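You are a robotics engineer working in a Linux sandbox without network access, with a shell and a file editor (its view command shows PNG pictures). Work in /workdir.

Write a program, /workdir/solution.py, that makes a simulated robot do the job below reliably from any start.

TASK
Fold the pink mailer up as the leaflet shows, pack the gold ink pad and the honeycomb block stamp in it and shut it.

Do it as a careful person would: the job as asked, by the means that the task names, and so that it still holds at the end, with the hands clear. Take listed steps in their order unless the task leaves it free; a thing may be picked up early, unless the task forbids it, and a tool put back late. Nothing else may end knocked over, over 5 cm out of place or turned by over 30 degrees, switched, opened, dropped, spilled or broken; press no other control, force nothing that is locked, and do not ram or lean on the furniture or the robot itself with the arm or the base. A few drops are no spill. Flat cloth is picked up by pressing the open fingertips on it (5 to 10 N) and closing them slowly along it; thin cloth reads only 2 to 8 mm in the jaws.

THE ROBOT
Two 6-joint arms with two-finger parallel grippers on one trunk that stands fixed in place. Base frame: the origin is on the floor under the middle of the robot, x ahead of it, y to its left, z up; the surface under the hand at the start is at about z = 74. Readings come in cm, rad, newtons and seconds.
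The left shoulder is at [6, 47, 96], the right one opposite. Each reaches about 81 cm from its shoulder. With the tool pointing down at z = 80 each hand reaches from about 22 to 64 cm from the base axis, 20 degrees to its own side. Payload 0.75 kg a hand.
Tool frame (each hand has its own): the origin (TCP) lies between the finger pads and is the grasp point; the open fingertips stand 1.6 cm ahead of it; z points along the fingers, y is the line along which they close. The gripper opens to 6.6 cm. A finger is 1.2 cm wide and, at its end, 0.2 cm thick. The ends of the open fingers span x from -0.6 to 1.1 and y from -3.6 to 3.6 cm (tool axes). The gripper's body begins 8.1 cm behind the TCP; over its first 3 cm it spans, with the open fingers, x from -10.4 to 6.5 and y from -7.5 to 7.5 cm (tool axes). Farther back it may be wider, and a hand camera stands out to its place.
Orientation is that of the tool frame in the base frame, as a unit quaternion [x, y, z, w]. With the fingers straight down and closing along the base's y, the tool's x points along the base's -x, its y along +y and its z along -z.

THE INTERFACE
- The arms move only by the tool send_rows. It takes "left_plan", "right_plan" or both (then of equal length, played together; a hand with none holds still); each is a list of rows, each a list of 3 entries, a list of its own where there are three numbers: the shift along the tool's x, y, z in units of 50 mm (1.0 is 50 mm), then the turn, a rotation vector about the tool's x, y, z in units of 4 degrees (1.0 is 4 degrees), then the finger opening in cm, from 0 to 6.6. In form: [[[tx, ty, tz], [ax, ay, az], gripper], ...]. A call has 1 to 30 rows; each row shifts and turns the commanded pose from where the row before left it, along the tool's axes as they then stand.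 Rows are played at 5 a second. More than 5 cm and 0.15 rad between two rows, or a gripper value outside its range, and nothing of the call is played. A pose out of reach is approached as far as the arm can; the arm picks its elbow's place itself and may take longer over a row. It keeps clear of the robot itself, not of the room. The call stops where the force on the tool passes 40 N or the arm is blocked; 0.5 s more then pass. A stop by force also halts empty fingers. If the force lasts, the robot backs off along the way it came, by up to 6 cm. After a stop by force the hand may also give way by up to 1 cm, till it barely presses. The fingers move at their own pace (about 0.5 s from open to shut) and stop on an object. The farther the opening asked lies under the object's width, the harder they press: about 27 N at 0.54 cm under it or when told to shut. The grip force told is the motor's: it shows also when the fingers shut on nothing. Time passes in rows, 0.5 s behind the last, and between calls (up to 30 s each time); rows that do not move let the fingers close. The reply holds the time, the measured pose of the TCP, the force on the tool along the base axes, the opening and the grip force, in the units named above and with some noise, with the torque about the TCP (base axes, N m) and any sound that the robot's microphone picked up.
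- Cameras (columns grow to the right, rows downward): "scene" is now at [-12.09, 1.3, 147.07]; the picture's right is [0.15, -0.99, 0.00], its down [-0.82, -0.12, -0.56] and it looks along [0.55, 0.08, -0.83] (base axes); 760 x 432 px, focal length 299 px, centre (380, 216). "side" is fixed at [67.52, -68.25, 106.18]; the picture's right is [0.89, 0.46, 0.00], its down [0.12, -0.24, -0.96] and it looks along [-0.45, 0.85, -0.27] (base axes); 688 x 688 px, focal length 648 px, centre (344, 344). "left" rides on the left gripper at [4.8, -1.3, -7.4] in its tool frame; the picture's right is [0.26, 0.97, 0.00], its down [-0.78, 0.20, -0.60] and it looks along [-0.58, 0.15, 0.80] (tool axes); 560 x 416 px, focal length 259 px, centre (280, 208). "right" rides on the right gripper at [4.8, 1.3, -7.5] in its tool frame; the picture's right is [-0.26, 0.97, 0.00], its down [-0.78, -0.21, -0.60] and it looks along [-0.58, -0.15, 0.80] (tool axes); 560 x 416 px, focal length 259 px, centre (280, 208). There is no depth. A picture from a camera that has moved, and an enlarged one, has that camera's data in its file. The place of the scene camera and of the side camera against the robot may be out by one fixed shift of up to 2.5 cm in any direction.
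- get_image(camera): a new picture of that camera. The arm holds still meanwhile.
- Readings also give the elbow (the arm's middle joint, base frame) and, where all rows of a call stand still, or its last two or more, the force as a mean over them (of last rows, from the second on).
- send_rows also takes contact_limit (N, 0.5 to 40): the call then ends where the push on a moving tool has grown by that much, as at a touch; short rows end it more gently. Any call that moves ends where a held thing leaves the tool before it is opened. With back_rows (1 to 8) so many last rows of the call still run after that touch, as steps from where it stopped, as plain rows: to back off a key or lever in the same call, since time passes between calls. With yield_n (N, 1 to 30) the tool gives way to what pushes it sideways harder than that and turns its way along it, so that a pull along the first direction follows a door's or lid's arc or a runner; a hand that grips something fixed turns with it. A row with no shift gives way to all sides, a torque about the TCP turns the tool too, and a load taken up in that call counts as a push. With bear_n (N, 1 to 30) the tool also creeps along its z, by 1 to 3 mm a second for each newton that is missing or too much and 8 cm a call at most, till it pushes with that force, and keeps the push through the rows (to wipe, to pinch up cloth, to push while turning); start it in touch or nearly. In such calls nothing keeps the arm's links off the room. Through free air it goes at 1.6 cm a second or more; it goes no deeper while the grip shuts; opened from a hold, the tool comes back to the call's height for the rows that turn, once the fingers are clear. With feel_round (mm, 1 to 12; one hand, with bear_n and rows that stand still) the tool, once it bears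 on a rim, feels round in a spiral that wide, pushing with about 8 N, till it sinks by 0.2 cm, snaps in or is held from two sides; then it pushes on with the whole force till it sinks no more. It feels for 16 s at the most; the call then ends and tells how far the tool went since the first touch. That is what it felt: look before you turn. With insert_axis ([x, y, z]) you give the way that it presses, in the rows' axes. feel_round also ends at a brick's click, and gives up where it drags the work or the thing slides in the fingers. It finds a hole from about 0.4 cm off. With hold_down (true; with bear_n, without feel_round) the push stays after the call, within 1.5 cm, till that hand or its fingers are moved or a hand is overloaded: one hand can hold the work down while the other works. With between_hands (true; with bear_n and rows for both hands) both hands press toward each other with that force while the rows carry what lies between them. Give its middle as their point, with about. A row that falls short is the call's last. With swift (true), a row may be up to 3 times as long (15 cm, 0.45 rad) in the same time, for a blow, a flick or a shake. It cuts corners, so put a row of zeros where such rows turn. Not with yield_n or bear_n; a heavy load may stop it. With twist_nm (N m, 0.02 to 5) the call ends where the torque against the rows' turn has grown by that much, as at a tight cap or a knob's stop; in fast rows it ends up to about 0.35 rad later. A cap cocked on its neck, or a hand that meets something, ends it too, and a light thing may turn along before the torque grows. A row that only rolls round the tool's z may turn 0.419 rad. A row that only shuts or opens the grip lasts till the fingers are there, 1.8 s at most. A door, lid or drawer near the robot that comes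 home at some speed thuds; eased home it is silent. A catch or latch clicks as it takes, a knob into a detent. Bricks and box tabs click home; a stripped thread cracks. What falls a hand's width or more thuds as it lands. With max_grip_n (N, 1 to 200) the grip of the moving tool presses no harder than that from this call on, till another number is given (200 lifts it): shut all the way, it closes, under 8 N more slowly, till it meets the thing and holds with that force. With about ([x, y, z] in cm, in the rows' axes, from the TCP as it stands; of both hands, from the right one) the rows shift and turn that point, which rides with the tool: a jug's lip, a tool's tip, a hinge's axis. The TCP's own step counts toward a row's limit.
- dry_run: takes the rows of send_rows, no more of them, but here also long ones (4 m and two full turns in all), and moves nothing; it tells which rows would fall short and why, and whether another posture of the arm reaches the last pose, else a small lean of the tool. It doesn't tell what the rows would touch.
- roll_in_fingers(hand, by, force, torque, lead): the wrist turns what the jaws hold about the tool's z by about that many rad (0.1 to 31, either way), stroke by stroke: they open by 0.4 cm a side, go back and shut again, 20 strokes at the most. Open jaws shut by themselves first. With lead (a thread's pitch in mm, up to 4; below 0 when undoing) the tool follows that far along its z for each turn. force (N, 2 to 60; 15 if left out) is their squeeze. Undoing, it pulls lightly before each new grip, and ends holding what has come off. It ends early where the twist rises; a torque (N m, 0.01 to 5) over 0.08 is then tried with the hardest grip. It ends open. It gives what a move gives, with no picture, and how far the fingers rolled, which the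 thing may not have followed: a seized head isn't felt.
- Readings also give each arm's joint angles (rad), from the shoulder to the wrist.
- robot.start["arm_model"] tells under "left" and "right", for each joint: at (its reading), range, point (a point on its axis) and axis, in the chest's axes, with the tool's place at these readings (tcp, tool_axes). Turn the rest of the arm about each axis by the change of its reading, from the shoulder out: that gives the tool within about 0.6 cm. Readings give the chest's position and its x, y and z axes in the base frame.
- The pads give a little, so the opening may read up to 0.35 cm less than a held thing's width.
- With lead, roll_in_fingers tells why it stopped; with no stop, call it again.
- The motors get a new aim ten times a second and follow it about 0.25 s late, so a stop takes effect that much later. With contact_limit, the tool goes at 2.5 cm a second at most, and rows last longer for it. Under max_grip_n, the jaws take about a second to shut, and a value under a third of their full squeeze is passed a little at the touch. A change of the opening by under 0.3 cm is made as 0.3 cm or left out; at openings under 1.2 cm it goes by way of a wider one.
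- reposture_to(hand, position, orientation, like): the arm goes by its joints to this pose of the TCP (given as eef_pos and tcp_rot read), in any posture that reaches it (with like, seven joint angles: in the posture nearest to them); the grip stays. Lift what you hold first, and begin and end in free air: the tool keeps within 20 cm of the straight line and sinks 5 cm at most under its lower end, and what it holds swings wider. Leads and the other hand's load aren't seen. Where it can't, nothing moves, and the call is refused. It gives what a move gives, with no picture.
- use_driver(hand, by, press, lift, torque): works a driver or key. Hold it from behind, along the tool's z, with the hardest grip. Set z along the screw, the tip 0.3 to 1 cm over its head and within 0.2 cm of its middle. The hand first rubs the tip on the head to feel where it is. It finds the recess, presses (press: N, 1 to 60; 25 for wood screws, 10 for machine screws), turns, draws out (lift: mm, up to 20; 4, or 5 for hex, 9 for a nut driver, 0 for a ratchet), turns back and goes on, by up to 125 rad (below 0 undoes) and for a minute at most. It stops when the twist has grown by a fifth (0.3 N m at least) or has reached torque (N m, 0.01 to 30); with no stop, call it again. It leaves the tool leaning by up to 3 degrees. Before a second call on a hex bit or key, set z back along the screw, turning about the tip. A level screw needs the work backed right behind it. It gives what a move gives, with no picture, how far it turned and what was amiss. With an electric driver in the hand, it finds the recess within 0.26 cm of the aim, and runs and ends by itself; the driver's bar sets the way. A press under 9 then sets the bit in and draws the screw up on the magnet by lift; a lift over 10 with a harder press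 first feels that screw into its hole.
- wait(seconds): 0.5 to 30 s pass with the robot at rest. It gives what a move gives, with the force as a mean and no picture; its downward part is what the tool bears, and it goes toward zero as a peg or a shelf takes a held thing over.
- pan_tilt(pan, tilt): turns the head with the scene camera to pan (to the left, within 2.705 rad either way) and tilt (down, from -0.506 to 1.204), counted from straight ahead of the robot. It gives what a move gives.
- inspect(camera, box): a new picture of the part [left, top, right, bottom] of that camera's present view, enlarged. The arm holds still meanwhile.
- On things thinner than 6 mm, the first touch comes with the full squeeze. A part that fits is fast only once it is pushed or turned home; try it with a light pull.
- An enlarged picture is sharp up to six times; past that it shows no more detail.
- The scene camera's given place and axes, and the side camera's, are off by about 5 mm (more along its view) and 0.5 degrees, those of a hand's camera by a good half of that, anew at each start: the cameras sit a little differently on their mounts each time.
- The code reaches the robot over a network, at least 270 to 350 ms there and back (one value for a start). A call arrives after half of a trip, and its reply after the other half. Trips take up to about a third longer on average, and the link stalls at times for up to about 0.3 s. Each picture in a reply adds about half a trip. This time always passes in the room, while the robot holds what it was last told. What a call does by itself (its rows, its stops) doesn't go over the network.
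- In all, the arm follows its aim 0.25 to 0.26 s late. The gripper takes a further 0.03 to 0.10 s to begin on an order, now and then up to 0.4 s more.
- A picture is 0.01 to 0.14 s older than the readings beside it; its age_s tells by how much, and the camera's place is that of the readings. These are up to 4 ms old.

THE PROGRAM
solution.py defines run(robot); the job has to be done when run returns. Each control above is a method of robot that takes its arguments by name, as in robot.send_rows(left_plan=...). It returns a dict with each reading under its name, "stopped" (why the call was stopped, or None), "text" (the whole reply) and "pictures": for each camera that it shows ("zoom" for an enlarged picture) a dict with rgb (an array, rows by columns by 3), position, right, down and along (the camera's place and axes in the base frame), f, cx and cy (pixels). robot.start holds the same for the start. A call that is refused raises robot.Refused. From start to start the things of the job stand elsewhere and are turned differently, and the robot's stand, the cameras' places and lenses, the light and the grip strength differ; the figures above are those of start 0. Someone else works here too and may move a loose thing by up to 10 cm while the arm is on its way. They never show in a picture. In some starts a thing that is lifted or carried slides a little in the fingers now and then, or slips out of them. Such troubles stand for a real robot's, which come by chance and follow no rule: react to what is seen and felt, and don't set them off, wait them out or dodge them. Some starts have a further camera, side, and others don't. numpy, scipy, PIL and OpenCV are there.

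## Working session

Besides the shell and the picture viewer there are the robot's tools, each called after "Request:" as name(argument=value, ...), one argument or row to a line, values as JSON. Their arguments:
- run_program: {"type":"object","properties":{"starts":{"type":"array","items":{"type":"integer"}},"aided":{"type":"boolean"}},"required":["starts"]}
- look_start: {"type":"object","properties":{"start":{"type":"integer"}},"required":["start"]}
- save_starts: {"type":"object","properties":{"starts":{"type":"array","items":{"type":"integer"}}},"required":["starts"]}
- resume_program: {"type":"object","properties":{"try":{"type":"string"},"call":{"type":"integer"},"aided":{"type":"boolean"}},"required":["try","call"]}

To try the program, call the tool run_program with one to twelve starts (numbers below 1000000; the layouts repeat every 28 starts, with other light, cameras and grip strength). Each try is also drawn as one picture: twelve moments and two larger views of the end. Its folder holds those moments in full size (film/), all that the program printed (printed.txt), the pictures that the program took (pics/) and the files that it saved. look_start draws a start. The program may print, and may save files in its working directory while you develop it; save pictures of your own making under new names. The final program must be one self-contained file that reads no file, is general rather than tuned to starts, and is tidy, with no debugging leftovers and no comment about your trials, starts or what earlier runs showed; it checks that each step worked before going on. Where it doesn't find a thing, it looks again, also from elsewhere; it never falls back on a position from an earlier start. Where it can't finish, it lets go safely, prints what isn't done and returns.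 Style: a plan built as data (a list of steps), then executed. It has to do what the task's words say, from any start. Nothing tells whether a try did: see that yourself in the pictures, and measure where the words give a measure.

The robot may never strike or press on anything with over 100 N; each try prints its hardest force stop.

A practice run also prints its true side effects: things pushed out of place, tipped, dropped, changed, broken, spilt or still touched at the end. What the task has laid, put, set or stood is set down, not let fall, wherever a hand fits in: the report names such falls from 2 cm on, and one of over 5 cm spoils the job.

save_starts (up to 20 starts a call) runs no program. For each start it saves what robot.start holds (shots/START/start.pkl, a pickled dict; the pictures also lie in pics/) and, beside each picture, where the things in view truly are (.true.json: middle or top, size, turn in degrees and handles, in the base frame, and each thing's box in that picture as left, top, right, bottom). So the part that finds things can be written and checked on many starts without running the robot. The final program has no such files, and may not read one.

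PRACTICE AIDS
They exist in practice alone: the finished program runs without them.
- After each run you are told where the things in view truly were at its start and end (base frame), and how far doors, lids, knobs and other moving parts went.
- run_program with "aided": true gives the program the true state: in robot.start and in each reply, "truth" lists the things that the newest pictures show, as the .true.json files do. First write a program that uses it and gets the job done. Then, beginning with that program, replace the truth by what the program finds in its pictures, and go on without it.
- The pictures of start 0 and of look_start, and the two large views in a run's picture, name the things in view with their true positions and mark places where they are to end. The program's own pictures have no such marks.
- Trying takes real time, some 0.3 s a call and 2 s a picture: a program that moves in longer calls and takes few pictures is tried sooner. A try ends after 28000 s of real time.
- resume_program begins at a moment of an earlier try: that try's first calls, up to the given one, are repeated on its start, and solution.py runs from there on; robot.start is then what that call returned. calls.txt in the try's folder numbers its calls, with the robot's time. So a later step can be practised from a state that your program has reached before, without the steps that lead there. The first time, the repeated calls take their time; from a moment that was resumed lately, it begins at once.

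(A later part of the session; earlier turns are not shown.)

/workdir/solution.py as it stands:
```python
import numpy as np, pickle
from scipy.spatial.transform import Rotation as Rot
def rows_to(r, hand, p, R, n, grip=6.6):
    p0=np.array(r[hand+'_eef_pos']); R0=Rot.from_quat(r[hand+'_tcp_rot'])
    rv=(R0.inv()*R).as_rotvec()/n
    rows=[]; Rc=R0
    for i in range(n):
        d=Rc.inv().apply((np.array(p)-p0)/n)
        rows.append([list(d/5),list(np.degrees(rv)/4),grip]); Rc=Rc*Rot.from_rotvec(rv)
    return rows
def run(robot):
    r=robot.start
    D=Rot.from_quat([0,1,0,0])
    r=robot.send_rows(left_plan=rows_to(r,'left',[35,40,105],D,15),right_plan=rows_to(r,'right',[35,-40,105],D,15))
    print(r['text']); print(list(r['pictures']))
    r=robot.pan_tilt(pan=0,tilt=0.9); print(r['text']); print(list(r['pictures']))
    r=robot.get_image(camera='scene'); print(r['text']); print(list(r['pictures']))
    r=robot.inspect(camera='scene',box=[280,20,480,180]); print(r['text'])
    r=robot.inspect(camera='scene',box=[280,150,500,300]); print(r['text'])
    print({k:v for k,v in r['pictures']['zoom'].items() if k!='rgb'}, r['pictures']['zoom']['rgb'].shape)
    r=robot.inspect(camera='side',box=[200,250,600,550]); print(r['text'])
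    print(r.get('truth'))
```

Request:
run_program(
  starts=[26],
  aided=true,
)

```text
start 26: the program ran to its end; ended at 7 s after 6 calls; force stops 0; side effects: none; picture: runs/003_start26/film.png
truly, at the start (base frame, cm): pink mailer middle [36.3, 9.0, 74.1], turned -75.0 degrees; gold ink pad middle [50.1, 33.1, 74.9], turned 103.0 degrees; pink mailer inside top [36.7, 9.1, 74.3], turned -75.0 degrees; honeycomb block stamp middle [41.5, -29.4, 74.9], turned -62.0 degrees; pink mailer right front ear middle [30.9, -4.5, 74.1], turned to -0.0 degrees (shut 90.0, open 0.0); pink mailer front wall middle [27.7, 6.7, 74.1], turned to 0.0 degrees (shut 90.0, open 0.0); pink mailer right outer wall middle [39.6, -3.0, 74.1], turned to -0.0 degrees (shut 90.0, open 0.0); pink mailer right wall top middle [40.5, -6.2, 74.1], turned to 0.0 degrees (shut 90.0, open 0.0); pink mailer left wall top middle [32.2, 24.2, 74.1], turned to 0.0 degrees (shut 90.0, open 0.0); pink mailer left inner wall middle [31.3, 27.4, 74.1], turned to 0.0 degrees (shut 90.0, open 0.0); pink mailer left outer wall middle [33.1, 21.0, 74.1], turned to -0.0 degrees (shut 90.0, open 0.0); pink mailer right inner wall middle [41.4, -9.4, 74.1], turned to 0.0 degrees (shut 90.0, open 0.0); pink mailer left back ear middle [41.8, 22.5, 74.1], turned to 0.0 degrees (shut 90.0, open 0.0); pink mailer left front ear middle [24.8, 17.9, 74.1], turned to -0.0 degrees (shut 90.0, open 0.0); pink mailer right back ear middle [47.9, 0.1, 74.1], turned to 0.0 degrees (shut 90.0, open 0.0); pink mailer left lid wing middle [50.8, 23.8, 74.1], turned to 0.0 degrees (shut 90.0, open 0.0)
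truly, at the end (base frame, cm): pink mailer middle [36.3, 9.0, 74.1], turned -75.0 degrees; gold ink pad middle [50.1, 33.1, 74.9], turned 103.0 degrees; pink mailer inside top [36.7, 9.1, 74.3], turned -75.0 degrees; honeycomb block stamp middle [41.5, -29.4, 74.9], turned -62.0 degrees; pink mailer left inner wall middle [31.3, 27.4, 74.1], turned to 0.0 degrees (shut 90.0, open 0.0); pink mailer left wall top middle [32.2, 24.2, 74.1], turned to 0.0 degrees (shut 90.0, open 0.0); pink mailer left back ear middle [41.8, 22.5, 74.1], turned to 0.0 degrees (shut 90.0, open 0.0); pink mailer left outer wall middle [33.1, 21.0, 74.1], turned to -0.0 degrees (shut 90.0, open 0.0); pink mailer left lid wing middle [50.8, 23.8, 74.1], turned to 0.0 degrees (shut 90.0, open 0.0); pink mailer left front ear middle [24.8, 17.9, 74.1], turned to -0.0 degrees (shut 90.0, open 0.0); pink mailer back wall middle [45.0, 11.4, 74.1], turned to -0.0 degrees (shut 90.0, open 0.0); pink mailer right inner wall middle [41.4, -9.4, 74.1], turned to 0.0 degrees (shut 90.0, open 0.0); pink mailer lid middle [53.5, 13.7, 74.1], turned to -0.0 degrees (shut 90.0, open 0.0)
truly, parts that move: pink mailer right front ear turns from 90 (shut) to 0 (open) degrees: -0 at the start, -0 to -0 on the way, -0 at the end; pink mailer front wall turns from 90 (shut) to 0 (open) degrees: 0 at the start, 0 to 0 on the way, 0 at the end; pink mailer right outer wall turns from 90 (shut) to 0 (open) degrees: -0 at the start, -0 to -0 on the way, -0 at the end; pink mailer right wall top turns from 90 (shut) to 0 (open) degrees: 0 at the start, 0 to 0 on the way, 0 at the end; pink mailer left wall top turns from 90 (shut) to 0 (open) degrees: 0 at the start, 0 to 0 on the way, 0 at the end; pink mailer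 left inner wall turns from 90 (shut) to 0 (open) degrees: 0 at the start, 0 to 0 on the way, 0 at the end; pink mailer left outer wall turns from 90 (shut) to 0 (open) degrees: -0 at the start, -0 to -0 on the way, -0 at the end; pink mailer right inner wall turns from 90 (shut) to 0 (open) degrees: 0 at the start, 0 to 0 on the way, 0 at the end
1,  5.000e-04, -6.217e-01]), 'along': array([ 6.217e-01, -4.000e-04, -7.833e-01]), 'f': 881.7, 'cx': 351.2, 'cy': 190.1, 'age_s': 0.033} (432, 760, 3)
1.72 times; it has an f, cx and cy of its own
[{'name': 'pink mailer', 'centre': [36.3, 9.0, 74.1], 'size': [18.6, 11.8, 0.3], 'yaw': -75.0, 'tilt': 0, 'foot_top_z': [74.0, 74.3]}, {'name': 'gold ink pad', 'centre': [50.1, 33.1, 74.9], 'size': [5.4, 8.2, 1.8], 'yaw': 103.0, 'tilt': 0, 'foot_top_z': [74.0, 75.8]}, {'name': 'pink mailer inside', 'top': [36.7, 9.1, 74.3], 'size': [14.2, 9.1], 'yaw': -75.0}, {'name': 'honeycomb block stamp', 'centre': [41.5, -29.4, 74.9], 'size': [5.0, 7.0, 1.9], 'yaw': -62.0, 'tilt': 0, 'foot_top_z': [74.0, 75.9]}, {'name': 'pink mailer left inner wall', 'centre': [31.3, 27.4, 74.1], 'handles': [[30.7, 29.6, 74.1]], 'moves': 'turns', 'axis': [0.96, 0.26, 0.0], 'pivot': [32.1, 24.5, 74.1], 'now': 0.0, 'shut_open': [90.0, 0.0]}, {'name': 'pink mailer left wall top', 'centre': [32.2, 24.2, 74.1], 'moves': 'turns', 'axis': [0.96, 0.26, 0.0], 'pivot': [32.3, 23.9, 74.1], 'now': 0.0, 'shut_open': [90.0, 0.0]}, {'name': 'pink mailer left back ear', 'centre': [41.8, 22.5, 74.1], 'handles': [[40.9, 24.4, 74.1]], 'moves': 'turns', 'axis': [0.96, 0.26, 0.0], 'pivot': [42.7, 20.0, 74.1], 'now': 0.0, 'shut_open': [90.0, 0.0]}, {'name': 'pink mailer left outer wall', 'centre': [33.1, 21.0, 74.1], 'moves': 'turns', 'axis': [0.96, 0.26, 0.0], 'pivot': [33.9, 18.0,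 74.1], 'now': -0.0, 'shut_open': [90.0, 0.0]}, {'name': 'pink mailer left lid wing', 'centre': [50.8, 23.8, 74.1], 'handles': [[51.4, 26.2, 74.1]], 'moves': 'turns', 'axis': [0.96, 0.26, 0.0], 'pivot': [51.2, 21.5, 74.1], 'now': 0.0, 'shut_open': [90.0, 0.0]}, {'name': 'pink mailer left front ear', 'centre': [24.8, 17.9, 74.1], 'handles': [[24.6, 20.0, 74.1]], 'moves': 'turns', 'axis': [0.96, 0.26, 0.0], 'pivot': [25.3, 15.3, 74.1], 'now': -0.0, 'shut_open': [90.0, 0.0]}, {'name': 'pink mailer back wall', 'centre': [45.0, 11.4, 74.1], 'moves': 'turns', 'axis': [0.26, -0.96, 0.0], 'pivot': [42.0, 10.6, 74.1], 'now': -0.0, 'shut_open': [90.0, 0.0]}, {'name': 'pink mailer right inner wall', 'centre': [41.4, -9.4, 74.1], 'handles': [[42.0, -11.6, 74.1]], 'moves': 'turns', 'axis': [-0.96, -0.26, 0.0], 'pivot': [40.6, -6.5, 74.1], 'now': 0.0, 'shut_open': [90.0, 0.0]}, {'name': 'pink mailer lid', 'centre': [53.5, 13.7, 74.1], 'moves': 'turns', 'axis': [0.26, -0.96, 0.0], 'pivot': [47.9, 12.2, 74.1], 'now': -0.0, 'shut_open': [90.0, 0.0]}]
```

```bash
cd /workdir; ls -R runs/003_start26; cat runs/003_start26/calls.txt; cut -c1-400 runs/003_start26/printed.txt | head -70
```

```text
runs/003_start26:
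calls.txt
film
film.png
pics
printed.txt
solution.py

runs/003_start26/film:
00_0s.png
01_0s.png
02_5s.png
03_5s.png
04_5s.png
05_5s.png
06_6s.png
07_6s.png
08_6s.png
09_6s.png
10_7s.png
11_7s.png

runs/003_start26/pics:
000_left.json
000_left.png
000_right.json
000_right.png
000_scene.json
000_scene.png
000_side.json
000_side.png
004_scene.json
004_scene.png
005_zoom.json
005_zoom.png
006_zoom.json
006_zoom.png
007_zoom.json
007_zoom.png
1 3.8 s send_rows
2 5.2 s pan_tilt
3 5.6 s get_image
4 6.1 s inspect
5 6.6 s inspect
6 7.1 s inspect
t: 3.8
left_eef_pos: [35.15, 39.84, 104.85]
left_tcp_rot: [-0.003, 1.0, -0.002, -0.003]
left_wrist_force: [6.6, -2.4, 2.3]
left_wrist_torque: [0.09, 0.07, 0.09]
left_gripper_width: 6.61
left_gripper_force: 0.1
left_joint angles: [0.237, -0.19, 0.0, 1.819, 0.005, 1.518, 0.241]
left_elbow: [6.2, 47.0, 126.59]
right_eef_pos: [34.98, -39.98, 104.84]
right_tcp_rot: [0.002, 1.0, 0.005, -0.002]
right_wrist_force: [6.2, 1.5, 2.1]
right_wrist_torque: [-0.06, -0.01, -0.04]
right_gripper_width: 6.61
right_gripper_force: 0.1
right_joint angles: [0.23, -0.199, 0.0, 1.829, 0.012, 1.513, 0.23]
right_elbow: [5.92, -47.01, 126.61]
left joints allow a turn about the tool's z of: [3.142, -2.793]
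right joints allow a turn about the tool's z of: [2.793, -3.142]
chest position: [0.0, 0.0, 96.02]
chest axes: [[1.0, 0.0, 0.0], [0.0, 1.0, 0.0], [0.0, 0.0, 1.0]]
head pan, tilt: [0.08, 1.129]
[]
t: 5.2
left_eef_pos: [35.14, 39.86, 104.85]
left_tcp_rot: [-0.003, 1.0, -0.002, -0.004]
left_wrist_force: [6.1, -2.5, 2.3]
left_wrist_torque: [0.09, 0.09, 0.06]
left_gripper_width: 6.61
left_gripper_force: 0.1
left_joint angles: [0.237, -0.19, 0.0, 1.82, 0.005, 1.518, 0.241]
left_elbow: [6.2, 47.0, 126.59]
right_eef_pos: [34.94, -39.97, 104.84]
right_tcp_rot: [0.001, 1.0, 0.008, -0.003]
right_wrist_force: [5.9, 1.6, 2.3]
right_wrist_torque: [-0.01, -0.02, -0.09]
right_gripper_width: 6.61
right_gripper_force: 0.0
right_joint angles: [0.227, -0.201, 0.0, 1.831, 0.016, 1.513, 0.227]
right_elbow: [5.92, -47.01, 126.61]
chest position: [0.0, 0.0, 96.02]
chest axes: [[1.0, 0.0, 0.0], [0.0, 1.0, 0.0], [0.0, 0.0, 1.0]]
head pan, tilt: [0.0, 0.901]
[]
taken
['scene']
2.70 times; it has an f, cx and cy of its own
2.88 times; it has an f, cx and cy of its own
{'position': array([-11.37,  -0.  , 147.77]), 'right': array([-7.e-04, -1.e+00,  0.e+00]), 'down': array([-7.833e-01,  5.000e-04, -6.217e-01]), 'along': array([ 6.217e-01, -4.000e-04, -7.833e-01]), 'f': 881.7, 'cx': 351.2, 'cy': 190.1, 'age_s': 0.033} (432, 760, 3)
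1.72 times; it has an f, cx and cy of its own
[{'name': 'pink mailer', 'centre': [36.3, 9.0, 74.1], 'size': [18.6, 11.8, 0.3], 'yaw': -75.0, 'tilt': 0, 'foot_top_z': [74.0, 74.3]}, {'name': 'gold ink pad', 'centre': [50.1, 33.1, 74.9], 'size': [5.4, 8.2, 1.8], 'yaw': 103.0, 'tilt': 0, 'foot_top_z': [74.0, 75.8]}, {'name': 'pink mailer inside', 'top': [36.7, 9.1, 74.3], 'size': [14.2, 9.1], 'yaw': -75.0}, {'name': 'honeycomb block stamp', 'cen
```

View /workdir/runs/003_start26/pics/005_zoom.png

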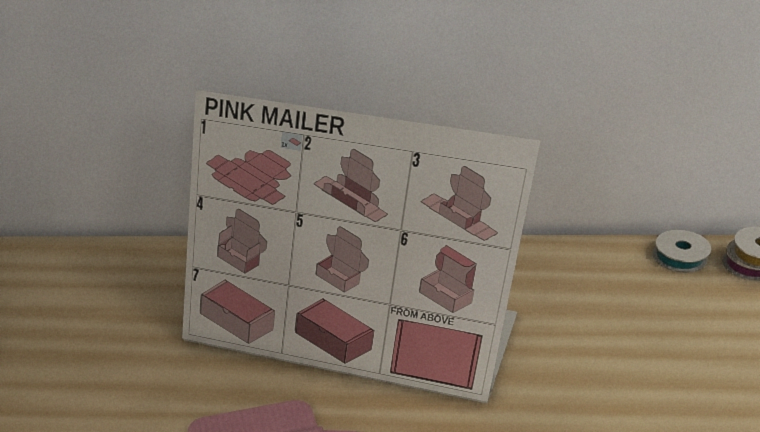

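View /workdir/runs/003_start26/pics/006_zoom.png

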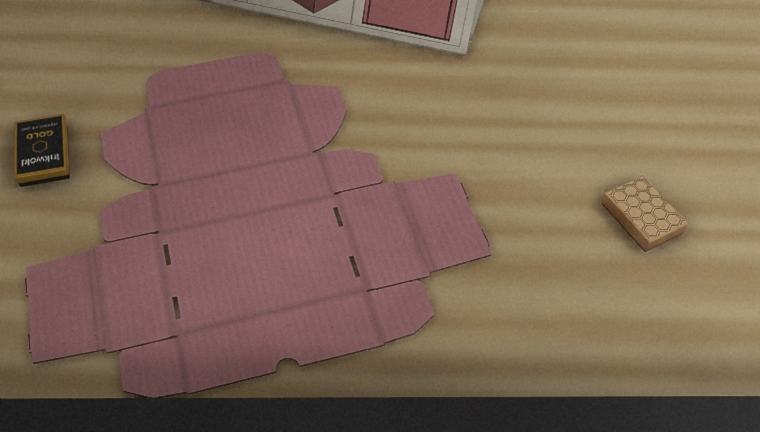

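View /workdir/runs/003_start26/film.png

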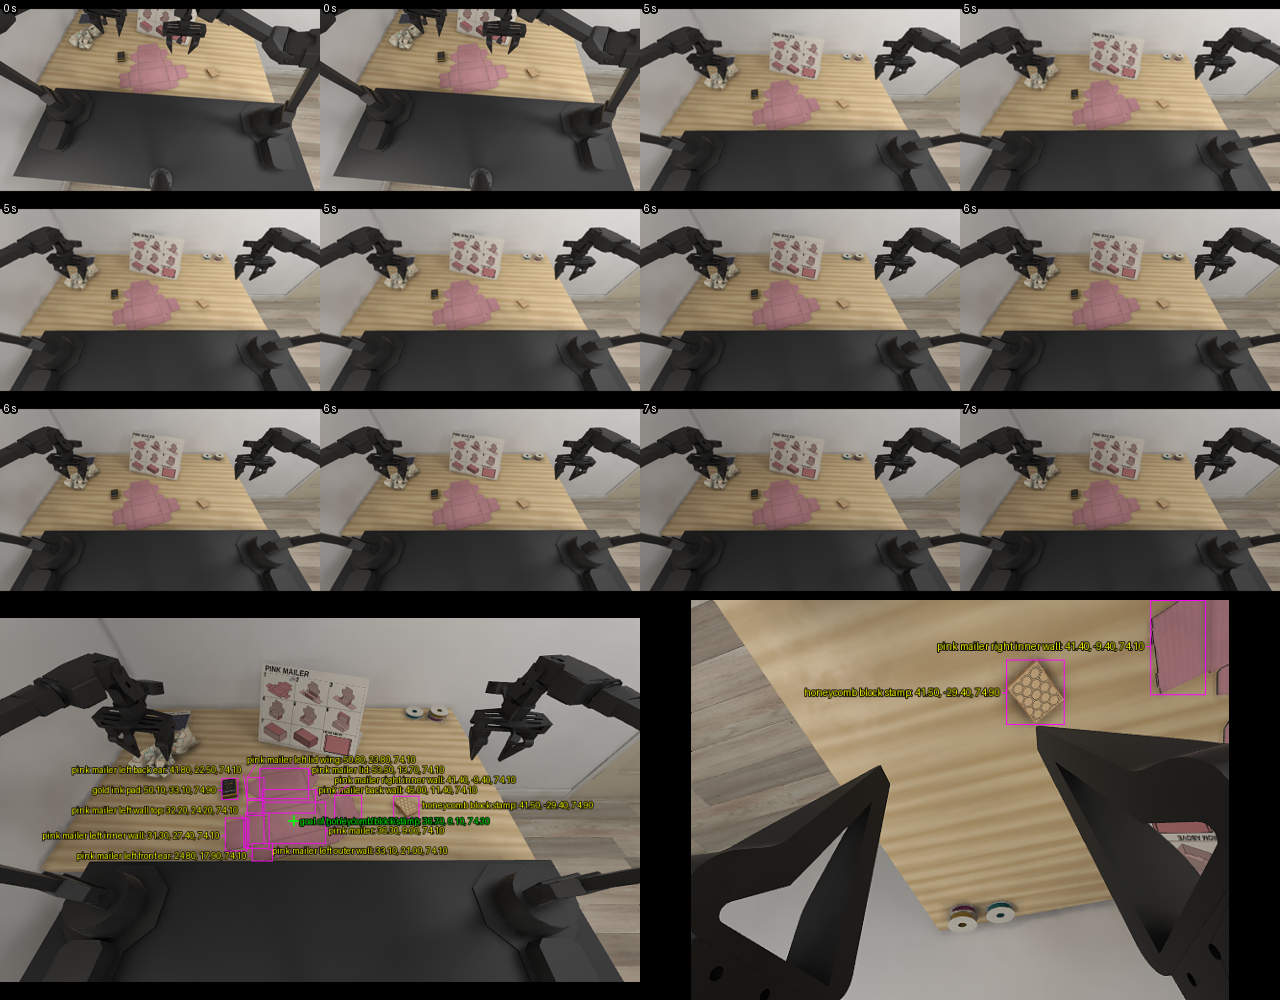

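```bash
cd /workdir; pip list 2>/dev/null | head -40; which gcc g++ cc; cat > dev/geom.py <<'E'
import json,pickle,os,numpy as np,collections
acc=collections.defaultdict(lambda:collections.defaultdict(list))
for s in range(28):
    th={}
    for c in ['scene','left','right','side']:
        p=f'shots/{s}/pics/000_{c}.true.json'
        for t in json.load(open(p))['things']: th[t['name']]=t
    m=th['pink mailer']; c=np.array(m['centre']); a=np.radians(m['yaw'])
    R=np.array([[np.cos(a),-np.sin(a),0],[np.sin(a),np.cos(a),0],[0,0,1]])
    for n,t in th.items():
        if 'mailer ' in n:
            for k in ['centre','pivot','top']:
                if k in t: acc[n][k].append(R.T@(np.array(t[k])-c))
            if 'handles' in t: acc[n]['h'].append(R.T@(np.array(t['handles'][0])-c))
            if 'axis' in t: acc[n]['ax'].append(R.T@(np.array(t['axis'])))
np.set_printoptions(precision=2,suppress=True)
for n in sorted(acc):
    print(n,{k:(np.mean(v,0)) for k,v in acc[n].items()}, len(acc[n].get('centre',[])))
E
python3 dev/geom.py
```

```text
pink mailer back wall {'centre': array([-0.01,  8.95,  0.  ]), 'pivot': array([-0.  ,  5.91,  0.  ]), 'ax': array([ 1., -0.,  0.])} 26
pink mailer front wall {'centre': array([-0.03, -8.93,  0.  ]), 'pivot': array([-0.02, -5.9 ,  0.  ]), 'ax': array([-1.,  0.,  0.])} 19
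pink mailer inside {'top': array([-0.02,  0.39,  0.2 ])} 0
pink mailer left back ear {'centre': array([-11.62,   8.81,   0.  ]), 'pivot': array([-9.  ,  9.03,  0.  ]), 'h': array([-13.69,   8.42,   0.  ]), 'ax': array([0., 1., 0.])} 22
pink mailer left front ear {'centre': array([-11.63,  -8.79,   0.  ]), 'pivot': array([-9., -9.,  0.]), 'h': array([-13.71,  -8.4 ,   0.  ]), 'ax': array([0., 1., 0.])} 17
pink mailer left inner wall {'centre': array([-19.13,   0.02,   0.  ]), 'pivot': array([-16.12,  -0.  ,   0.  ]), 'h': array([-21.35,   0.02,   0.  ]), 'ax': array([0., 1., 0.])} 21
pink mailer left lid wing {'centre': array([-10.45,  17.83,   0.  ]), 'pivot': array([-8.2 , 17.57,  0.  ]), 'h': array([-12.6 ,  19.05,   0.  ]), 'ax': array([0., 1., 0.])} 14
pink mailer left outer wall {'centre': array([-12.41,   0.02,   0.  ]), 'pivot': array([-9.34,  0.02,  0.  ]), 'ax': array([0., 1., 0.])} 24
pink mailer left wall top {'centre': array([-15.79,   0.01,   0.  ]), 'pivot': array([-15.44,   0.02,   0.  ]), 'ax': array([0., 1., 0.])} 23
pink mailer lid {'centre': array([-0.01, 17.74,  0.  ]), 'pivot': array([ 0., 12.,  0.]), 'ax': array([ 1., -0.,  0.])} 16
pink mailer right back ear {'centre': array([11.61,  8.81,  0.  ]), 'pivot': array([8.98, 9.02, 0.  ]), 'h': array([13.67,  8.41,  0.  ]), 'ax': array([-0., -1.,  0.])} 25
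pink mailer right front ear {'centre': array([11.6 , -8.81,  0.  ]), 'pivot': array([ 8.97, -9.03,  0.  ]), 'h': array([13.69, -8.42,  0.  ]), 'ax': array([ 0., -1.,  0.])} 17
pink mailer right inner wall {'centre': array([19.1 , -0.01,  0.  ]), 'pivot': array([16.11, -0.  ,  0.  ]), 'h': array([21.33, -0.02,  0.  ]), 'ax': array([-0., -1.,  0.])} 27
pink mailer right lid wing {'centre': array([10.46, 17.83,  0.  ]), 'pivot': array([ 8.2 , 17.57,  0.  ]), 'h': array([12.61, 19.05,  0.  ]), 'ax': array([-0., -1.,  0.])} 20
pink mailer right outer wall {'centre': array([12.4 , -0.01,  0.  ]), 'pivot': array([ 9.31, -0.  ,  0.  ]), 'ax': array([-0., -1.,  0.])} 27
pink mailer right wall top {'centre': array([15.77, -0.01,  0.  ]), 'pivot': array([15.42, -0.01,  0.  ]), 'ax': array([-0., -1.,  0.])} 27
pink mailer tuck flap {'centre': array([ 0.05, 26.18,  0.  ]), 'pivot': array([ 0.02, 23.46,  0.  ]), 'h': array([ 0.03, 28.1 ,  0.  ]), 'ax': array([ 1., -0.,  0.])} 10which: no gcc in (/usr/local/sbin:/usr/local/bin:/usr/sbin:/usr/bin:/sbin:/bin)
which: no g++ in (/usr/local/sbin:/usr/local/bin:/usr/sbin:/usr/bin:/sbin:/bin)
which: no cc in (/usr/local/sbin:/usr/local/bin:/usr/sbin:/usr/bin:/sbin:/bin)
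```

```bash
cd /workdir; cat > dev/lib0.py <<'E'
import numpy as np, pickle, cv2
from scipy.spatial.transform import Rotation as Rot
np.set_printoptions(precision=2,suppress=True,linewidth=200)
DOWN=Rot.from_quat([0,1,0,0])
class Rig:
    def __init__(s,robot):
        s.robot=robot; s.r=robot.start; s.cmd={}; s.grip={}
        for h in ('left','right'): s.sync(h); s.grip[h]=min(6.6,max(0,s.r[h+'_gripper_width']))
    def meas(s,h): return np.array(s.r[h+'_eef_pos'],float),Rot.from_quat(s.r[h+'_tcp_rot'])
    def sync(s,h): s.cmd[h]=s.meas(h)
    def go(s,left=None,right=None,step=3.0,turn=0.12,**kw):
        # each: list of (p,R,g)
        ways={h:w for h,w in (('left',left),('right',right)) if w}
        n=max(len(w) for w in ways.values())
        poses={h:[] for h in ways}; cur={h:(*s.cmd[h],s.grip[h]) for h in ways}
        for k in range(n):
            tg={}
            for h,w in ways.items():
                p,R,g=w[min(k,len(w)-1)]
                tg[h]=(cur[h][0] if p is None else np.array(p,float),cur[h][1] if R is None else R,cur[h][2] if g is None else g)
            m=1
            for h in ways:
                m=max(m,int(np.ceil(np.linalg.norm(tg[h][0]-cur[h][0])/step-1e-6)),int(np.ceil((cur[h][1].inv()*tg[h][1]).magnitude()/turn-1e-6)))
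            for h in ways:
                rv=(cur[h][1].inv()*tg[h][1]).as_rotvec()
                for i in range(1,m+1):
                    poses[h].append((cur[h][0]+(tg[h][0]-cur[h][0])*i/m,cur[h][1]*Rot.from_rotvec(rv*i/m),tg[h][2]))
                cur[h]=tg[h]
        N=len(next(iter(poses.values())))
        for a in range(0,N,30):
            args={}
            for h in ways:
                p0,R0=s.cmd[h]; rows=[]
                for p,R,g in poses[h][a:a+30]:
                    rows.append([(R0.inv().apply(p-p0)/5).tolist(),(np.degrees((R0.inv()*R).as_rotvec())/4).tolist(),float(g)]); p0,R0=p,R
                args[h+'_plan']=rows; s.cmd[h]=(p0,R0); s.grip[h]=g
            s.r=s.robot.send_rows(**args,**kw)
            if s.r['stopped']:
                print('STOPPED',s.r['stopped'])
                for h in ways: s.sync(h)
                break
        return s.r
    def show(s,tag='',hands=('left','right')):
        for h in hands:
            p,R=s.meas(h)
            print(tag,h,'t',s.r['t'],'p',p,'err',p-s.cmd[h][0],'rot',np.degrees((R*s.cmd[h][1].inv()).as_rotvec()),'F',s.r[h+'_wrist_force'],'w',s.r[h+'_gripper_width'],s.r[h+'_gripper_force'])
    def zoom(s,cam,pt,half):
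        P=s.view.get(cam) if hasattr(s,'view') else None
        P=P or s.robot.start['pictures'][cam]
        u,v=project(P,np.array([pt]))[0]; H,W=P['rgb'].shape[:2]
        hw=half*P['f']/np.dot(np.array(pt)-P['position'],P['along']); hh=hw*H/W
        r=s.robot.inspect(camera=cam,box=[max(0,int(u-hw)),max(0,int(v-hh)),min(W,int(u+hw)),min(H,int(v+hh))])
        return r
def project(P,X):
    d=np.asarray(X,float)-P['position']; z=d@P['along']
    return np.stack([P['cx']+P['f']*(d@P['right'])/z,P['cy']+P['f']*(d@P['down'])/z],-1)
def hinges(r):
    return {t['name'][12:]:round(t['now']) for t in r.get('truth') or [] if 'now' in t}
E
cat > dev/e1.py <<'E'
def run(robot):
    g=Rig(robot)
    g.go(left=[([35,40,105],DOWN,6.6)],right=[([35,-40,105],DOWN,6.6)]); g.show()
    robot.pan_tilt(pan=0,tilt=0.9)
    r=robot.get_image(camera='scene'); g.view={'scene':r['pictures']['scene']}
    robot.inspect(camera='scene',box=[300,50,440,130])
    robot.inspect(camera='scene',box=[300,100,440,180])
    g.zoom('scene',[36,9,74],15)
    g.zoom('scene',[52,13,74],15)
    for i in range(3):
        g.go(right=[(None,None,None)]); g.show('zero',['right'])
    g.go(right=[([40,-18,80],DOWN,6.6)]); g.show('low',['right'])
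    for i in range(3):
        g.go(right=[(None,None,None)]); g.show('zero',['right'])
    g.zoom('side',[40,-18,85],15)
    robot.get_image(camera='right')
    g.go(right=[(None,None,0)]);g.go(right=[(None,None,0)]); g.show('shut',['right'])
    g.zoom('side',[40,-18,82],7)
    robot.get_image(camera='right')
    Rz=Rot.from_euler('z',np.arctan2(50,27)-np.pi)
    g.go(right=[(None,Rot.from_euler('z',-60,degrees=True)*DOWN,0)]); g.show('turn',['right'])
    g.zoom('side',[40,-18,82],7)
    g.go(right=[(None,None,3)]);g.go(right=[(None,None,3)])
    g.zoom('side',[40,-18,82],7)
    g.zoom('side',[40,-18,88],16)
    g.go(right=[(None,Rot.from_euler('z',30,degrees=True)*DOWN,3)]); g.show('turn',['right'])
    g.zoom('side',[40,-18,82],7)
    g.zoom('side',[40,-18,88],16)
    g.go(right=[(None,DOWN,0)]); g.show('turn',['right'])
    for z in [78,77,76.5,76,75.5,75,74.5,74,73.5,73,74,75,76,77]:
        g.go(right=[([40,-18,z],DOWN,0)]); g.show('z%.1f'%z,['right'])
    g.zoom('side',[40,-6,75],5)
    print(g.r['text'])
E
cat dev/lib0.py dev/e1.py > solution.py
```

```text
(no output)
```

Request:
run_program(
  starts=[26],
  aided=true,
)

```text
start 26: the program ran to its end; ended at 51 s after 45 calls; force stops 1, the hardest at 41 N; side effects: none; picture: runs/004_start26/film.png
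truly, at the start (base frame, cm): pink mailer middle [36.3, 9.0, 74.1], turned -75.0 degrees; gold ink pad middle [50.1, 33.1, 74.9], turned 103.0 degrees; pink mailer inside top [36.7, 9.1, 74.3], turned -75.0 degrees; honeycomb block stamp middle [41.5, -29.4, 74.9], turned -62.0 degrees; pink mailer right front ear middle [30.9, -4.5, 74.1], turned to -0.0 degrees (shut 90.0, open 0.0); pink mailer front wall middle [27.7, 6.7, 74.1], turned to 0.0 degrees (shut 90.0, open 0.0); pink mailer right outer wall middle [39.6, -3.0, 74.1], turned to -0.0 degrees (shut 90.0, open 0.0); pink mailer right wall top middle [40.5, -6.2, 74.1], turned to 0.0 degrees (shut 90.0, open 0.0); pink mailer left wall top middle [32.2, 24.2, 74.1], turned to 0.0 degrees (shut 90.0, open 0.0); pink mailer left inner wall middle [31.3, 27.4, 74.1], turned to 0.0 degrees (shut 90.0, open 0.0); pink mailer left outer wall middle [33.1, 21.0, 74.1], turned to -0.0 degrees (shut 90.0, open 0.0); pink mailer right inner wall middle [41.4, -9.4, 74.1], turned to 0.0 degrees (shut 90.0, open 0.0); pink mailer left back ear middle [41.8, 22.5, 74.1], turned to 0.0 degrees (shut 90.0, open 0.0); pink mailer left front ear middle [24.8, 17.9, 74.1], turned to -0.0 degrees (shut 90.0, open 0.0); pink mailer right back ear middle [47.9, 0.1, 74.1], turned to 0.0 degrees (shut 90.0, open 0.0); pink mailer left lid wing middle [50.8, 23.8, 74.1], turned to 0.0 degrees (shut 90.0, open 0.0)
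truly, at the end (base frame, cm): pink mailer middle [36.3, 9.0, 74.1], turned -75.0 degrees; gold ink pad middle [50.1, 33.1, 74.9], turned 103.0 degrees; pink mailer inside top [36.7, 9.1, 74.3], turned -75.0 degrees; honeycomb block stamp middle [41.5, -29.4, 74.9], turned -62.0 degrees; pink mailer right inner wall middle [41.4, -9.4, 74.1], turned to 0.0 degrees (shut 90.0, open 0.0); pink mailer right wall top middle [40.5, -6.2, 74.1], turned to 0.0 degrees (shut 90.0, open 0.0); pink mailer right outer wall middle [39.6, -3.0, 74.1], turned to -0.0 degrees (shut 90.0, open 0.0); pink mailer right front ear middle [30.9, -4.5, 74.1], turned to -0.0 degrees (shut 90.0, open 0.0); pink mailer right back ear middle [47.9, 0.1, 74.1], turned to 0.0 degrees (shut 90.0, open 0.0); pink mailer right lid wing middle [56.3, 3.6, 74.1], turned to 0.0 degrees (shut 90.0, open 0.0); pink mailer front wall middle [27.7, 6.7, 74.1], turned to 0.0 degrees (shut 90.0, open 0.0); pink mailer back wall middle [45.0, 11.4, 74.1], turned to -0.0 degrees (shut 90.0, open 0.0); pink mailer left inner wall middle [31.3, 27.4, 74.1], turned to 0.0 degrees (shut 90.0, open 0.0); pink mailer left wall top middle [32.2, 24.2, 74.1], turned to 0.0 degrees (shut 90.0, open 0.0); pink mailer lid middle [53.5, 13.7, 74.1], turned to -0.0 degrees (shut 90.0, open 0.0); pink mailer left back ear middle [41.8, 22.5, 74.1], turned to 0.0 degrees (shut 90.0, open 0.0)
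truly, parts that move: pink mailer right front ear turns from 90 (shut) to 0 (open) degrees: -0 at the start, -0 to -0 on the way, -0 at the end; pink mailer front wall turns from 90 (shut) to 0 (open) degrees: 0 at the start, 0 to 0 on the way, 0 at the end; pink mailer right outer wall turns from 90 (shut) to 0 (open) degrees: -0 at the start, -0 to -0 on the way, -0 at the end; pink mailer right wall top turns from 90 (shut) to 0 (open) degrees: 0 at the start, 0 to 0 on the way, 0 at the end; pink mailer left wall top turns from 90 (shut) to 0 (open) degrees: 0 at the start, 0 to 0 on the way, 0 at the end; pink mailer left inner wall turns from 90 (shut) to 0 (open) degrees: 0 at the start, 0 to 0 on the way, 0 at the end; pink mailer left outer wall turns from 90 (shut) to 0 (open) degrees: -0 at the start, -0 to -0 on the way, -0 at the end; pink mailer right inner wall turns from 90 (shut) to 0 (open) degrees: 0 at the start, 0 to 0 on the way, 0 at the end
 rot [ 1.03 -0.34  0.11] F [0.8, 1.4, 3.8] w 0.0 25.5
z76.5 right t 38.0 p [ 40.13 -17.75  76.91] err [0.13 0.25 0.41] rot [ 0.8  -0.23  0.11] F [-0.3, -0.2, 2.4] w 0.0 25.6
z76.0 right t 39.0 p [ 40.17 -17.72  76.37] err [0.17 0.28 0.37] rot [ 0.92 -0.34  0.11] F [0.5, -0.3, 2.5] w 0.0 25.4
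z75.5 right t 40.2 p [ 40.16 -17.72  75.94] err [0.16 0.28 0.44] rot [ 0.92 -0.34  0.11] F [0.3, 0.5, 1.9] w 0.0 25.5
z75.0 right t 41.3 p [ 40.16 -17.69  75.64] err [0.16 0.31 0.64] rot [ 0.92 -0.34  0.11] F [-1.6, -1.5, 8.2] w 0.0 25.7
z74.5 right t 42.3 p [ 40.17 -17.68  75.63] err [0.17 0.32 1.13] rot [ 0.92 -0.34  0.11] F [-3.8, -4.2, 14.8] w 0.0 25.6
z74.0 right t 43.4 p [ 40.18 -17.68  75.63] err [0.18 0.32 1.63] rot [ 0.92 -0.34  0.11] F [-7.2, -6.8, 23.7] w 0.0 25.8
z73.5 right t 44.4 p [ 40.19 -17.68  75.62] err [0.19 0.32 2.12] rot [ 0.92 -0.34  0.11] F [-10.5, -10.5, 31.7] w 0.0 25.4
STOPPED stopped in row 1 (right hand): the force on the tool passed its limit at 41 N (the readings are from after the stop); the commanded pose is now the measured one
z73.0 right t 45.7 p [ 40.17 -17.38  75.67] err [0. 0. 0.] rot [0. 0. 0.] F [2.0, 1.4, -0.7] w 0.0 0.1
z74.0 right t 46.8 p [ 40.23 -17.42  75.65] err [0.23 0.58 1.65] rot [ 1.26 -0.92  0.46] F [-6.3, -2.2, 21.5] w 0.04 0.5
z75.0 right t 47.9 p [ 40.22 -17.45  75.65] err [0.22 0.55 0.65] rot [ 1.15 -0.8   0.34] F [-0.2, 1.1, 7.2] w 0.0 0.0
z76.0 right t 48.9 p [ 39.99 -17.99  75.64] err [-0.01  0.01 -0.36] rot [0.   0.23 0.34] F [5.0, 4.8, -3.2] w 0.0 0.1
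z77.0 right t 49.9 p [ 39.78 -18.18  76.46] err [-0.22 -0.18 -0.54] rot [-0.46  0.69  0.23] F [5.4, 3.7, -3.4] w 0.0 0.1
t: 49.9
left_eef_pos: [34.92, 39.96, 104.88]
left_tcp_rot: [-0.003, 1.0, -0.003, -0.002]
left_wrist_force: [2.1, 0.6, 0.8]
left_wrist_torque: [0.06, 0.09, 0.07]
left_gripper_width: 6.61
left_gripper_force: 0.1
left_joint angles: [0.236, -0.201, 0.0, 1.829, 0.005, 1.517, 0.239]
left_elbow: [5.89, 47.0, 126.58]
right_eef_pos: [39.78, -18.18, 76.46]
right_tcp_rot: [-0.002, 1.0, -0.004, -0.006]
right_wrist_force: [5.4, 3.7, -3.4]
right_wrist_torque: [0.07, -0.03, 0.06]
right_gripper_width: 0.0
right_gripper_force: 0.1
right_joint angles: [0.705, 0.634, 0.0, 1.679, 0.003, 0.845, 0.698]
right_elbow: [23.23, -32.39, 116.71]
right joints allow a turn about the tool's z of: [2.269, -3.665]
chest position: [0.0, 0.0, 96.02]
chest axes: [[1.0, 0.0, 0.0], [0.0, 1.0, 0.0], [0.0, 0.0, 1.0]]
head pan, tilt: [0.0, 0.901]
stops so far: 1, the hardest at 41 N
```

```bash
cd /workdir; head -16 runs/004_start26/printed.txt; ls runs/004_start26/pics | grep png | tr '\n' ' '; cat > dev/mont.py <<'E'
import sys,glob
from PIL import Image,ImageDraw
# usage: mont.py out cols width files...
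out,cols,w=sys.argv[1],int(sys.argv[2]),int(sys.argv[3]); fs=sys.argv[4:]
ims=[Image.open(f).convert('RGB') for f in fs]
ims=[i.resize((w,int(i.height*w/i.width)),Image.LANCZOS) for i in ims]
rows=[ims[k:k+cols] for k in range(0,len(ims),cols)]
W=Image.new('RGB',(w*cols,sum(max(i.height for i in r) for r in rows)))
y=0;n=0
for r in rows:
    for k,i in enumerate(r):
        W.paste(i,(k*w,y)); ImageDraw.Draw(W).text((k*w+3,y+3),fs[n].split('/')[-1][:-4],fill=(255,255,0)); n+=1
    y+=max(i.height for i in r)
W.save(out)
E
cd runs/004_start26/pics; Z=($(ls *zoom.png)); python3 /workdir/dev/mont.py /workdir/dev/m1.png 2 760 ${Z[@]:0:4};  python3 /workdir/dev/mont.py /workdir/dev/m2.png 4 400 ${Z[@]:4:8} $(ls *right.png | tail -2)
```

```text
 left t 3.4 p [ 35.04  39.84 104.93] err [ 0.04 -0.16 -0.07] rot [-0.23  0.34  0.34] F [6.6, -2.3, 2.3] w 6.61 0.1
 right t 3.4 p [ 35.06 -39.96 104.7 ] err [ 0.06  0.04 -0.3 ] rot [ 0.92  0.57 -0.34] F [6.2, 1.4, 2.2] w 6.61 0.1
zero right t 8.5 p [ 35.02 -39.97 104.67] err [ 0.02  0.03 -0.33] rot [ 1.03  0.69 -0.23] F [3.4, 1.5, 0.9] w 6.61 0.0
zero right t 9.6 p [ 35.01 -39.97 104.67] err [ 0.01  0.03 -0.33] rot [ 1.03  0.69 -0.23] F [3.9, 1.3, 0.5] w 6.61 0.2
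zero right t 10.6 p [ 34.98 -39.99 104.66] err [-0.02  0.01 -0.34] rot [ 1.03  0.69 -0.23] F [3.1, 0.5, 1.1] w 6.61 0.0
low right t 13.8 p [ 39.73 -18.16  80.33] err [-0.27 -0.16  0.33] rot [ 0.57  0.69 -0.11] F [-5.2, -4.9, 1.5] w 6.61 0.0
zero right t 14.9 p [ 39.78 -18.12  80.33] err [-0.22 -0.12  0.33] rot [ 0.57  0.57 -0.23] F [-5.1, -4.2, 1.0] w 6.61 0.1
zero right t 16.0 p [ 39.8  -18.1   80.33] err [-0.2  -0.1   0.33] rot [ 0.57  0.57 -0.23] F [-4.4, -3.7, 1.5] w 6.61 0.0
zero right t 17.1 p [ 39.81 -18.09  80.34] err [-0.19 -0.09  0.34] rot [ 0.57  0.57 -0.23] F [-4.2, -5.1, 1.7] w 6.61 0.0
shut right t 20.6 p [ 39.9  -18.07  80.36] err [-0.1  -0.07  0.36] rot [ 0.34  0.46 -0.23] F [-5.5, -5.0, 0.3] w 0.0 25.5
turn right t 24.4 p [ 40.03 -17.91  80.18] err [0.03 0.09 0.18] rot [0.68 0.27 0.16] F [-1.0, -1.3, 1.1] w 0.0 25.9
turn right t 31.9 p [ 39.96 -17.93  80.13] err [-0.04  0.07  0.13] rot [ 0.52  0.26 -0.57] F [-0.2, -0.8, 0.1] w 3.0 0.0
turn right t 34.8 p [ 39.97 -17.93  80.11] err [-0.03  0.07  0.11] rot [0.46 0.23 0.23] F [1.1, -0.2, 0.2] w 0.0 25.3
z78.0 right t 35.8 p [ 40.19 -17.7   78.5 ] err [0.19 0.3  0.5 ] rot [ 0.92 -0.34  0.11] F [-0.1, 0.6, 3.0] w 0.0 25.3
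z77.0 right t 36.8 p [ 40.21 -17.69  77.49] err [0.21 0.31 0.49] rot [ 1.03 -0.34  0.11] F [0.8, 1.4, 3.8] w 0.0 25.5
z76.5 right t 38.0 p [ 40.13 -17.75  76.91] err [0.13 0.25 0.41] rot [ 0.8  -0.23  0.11] F [-0.3, -0.2, 2.4] w 0.0 25.6
000_left.png 000_right.png 000_scene.png 000_side.png 003_scene.png 004_zoom.png 005_zoom.png 006_zoom.png 007_zoom.png 017_zoom.png 018_right.png 021_zoom.png 023_right.png 025_zoom.png 029_zoom.png 030_zoom.png 033_zoom.png 034_zoom.png 053_zoom.png 
```

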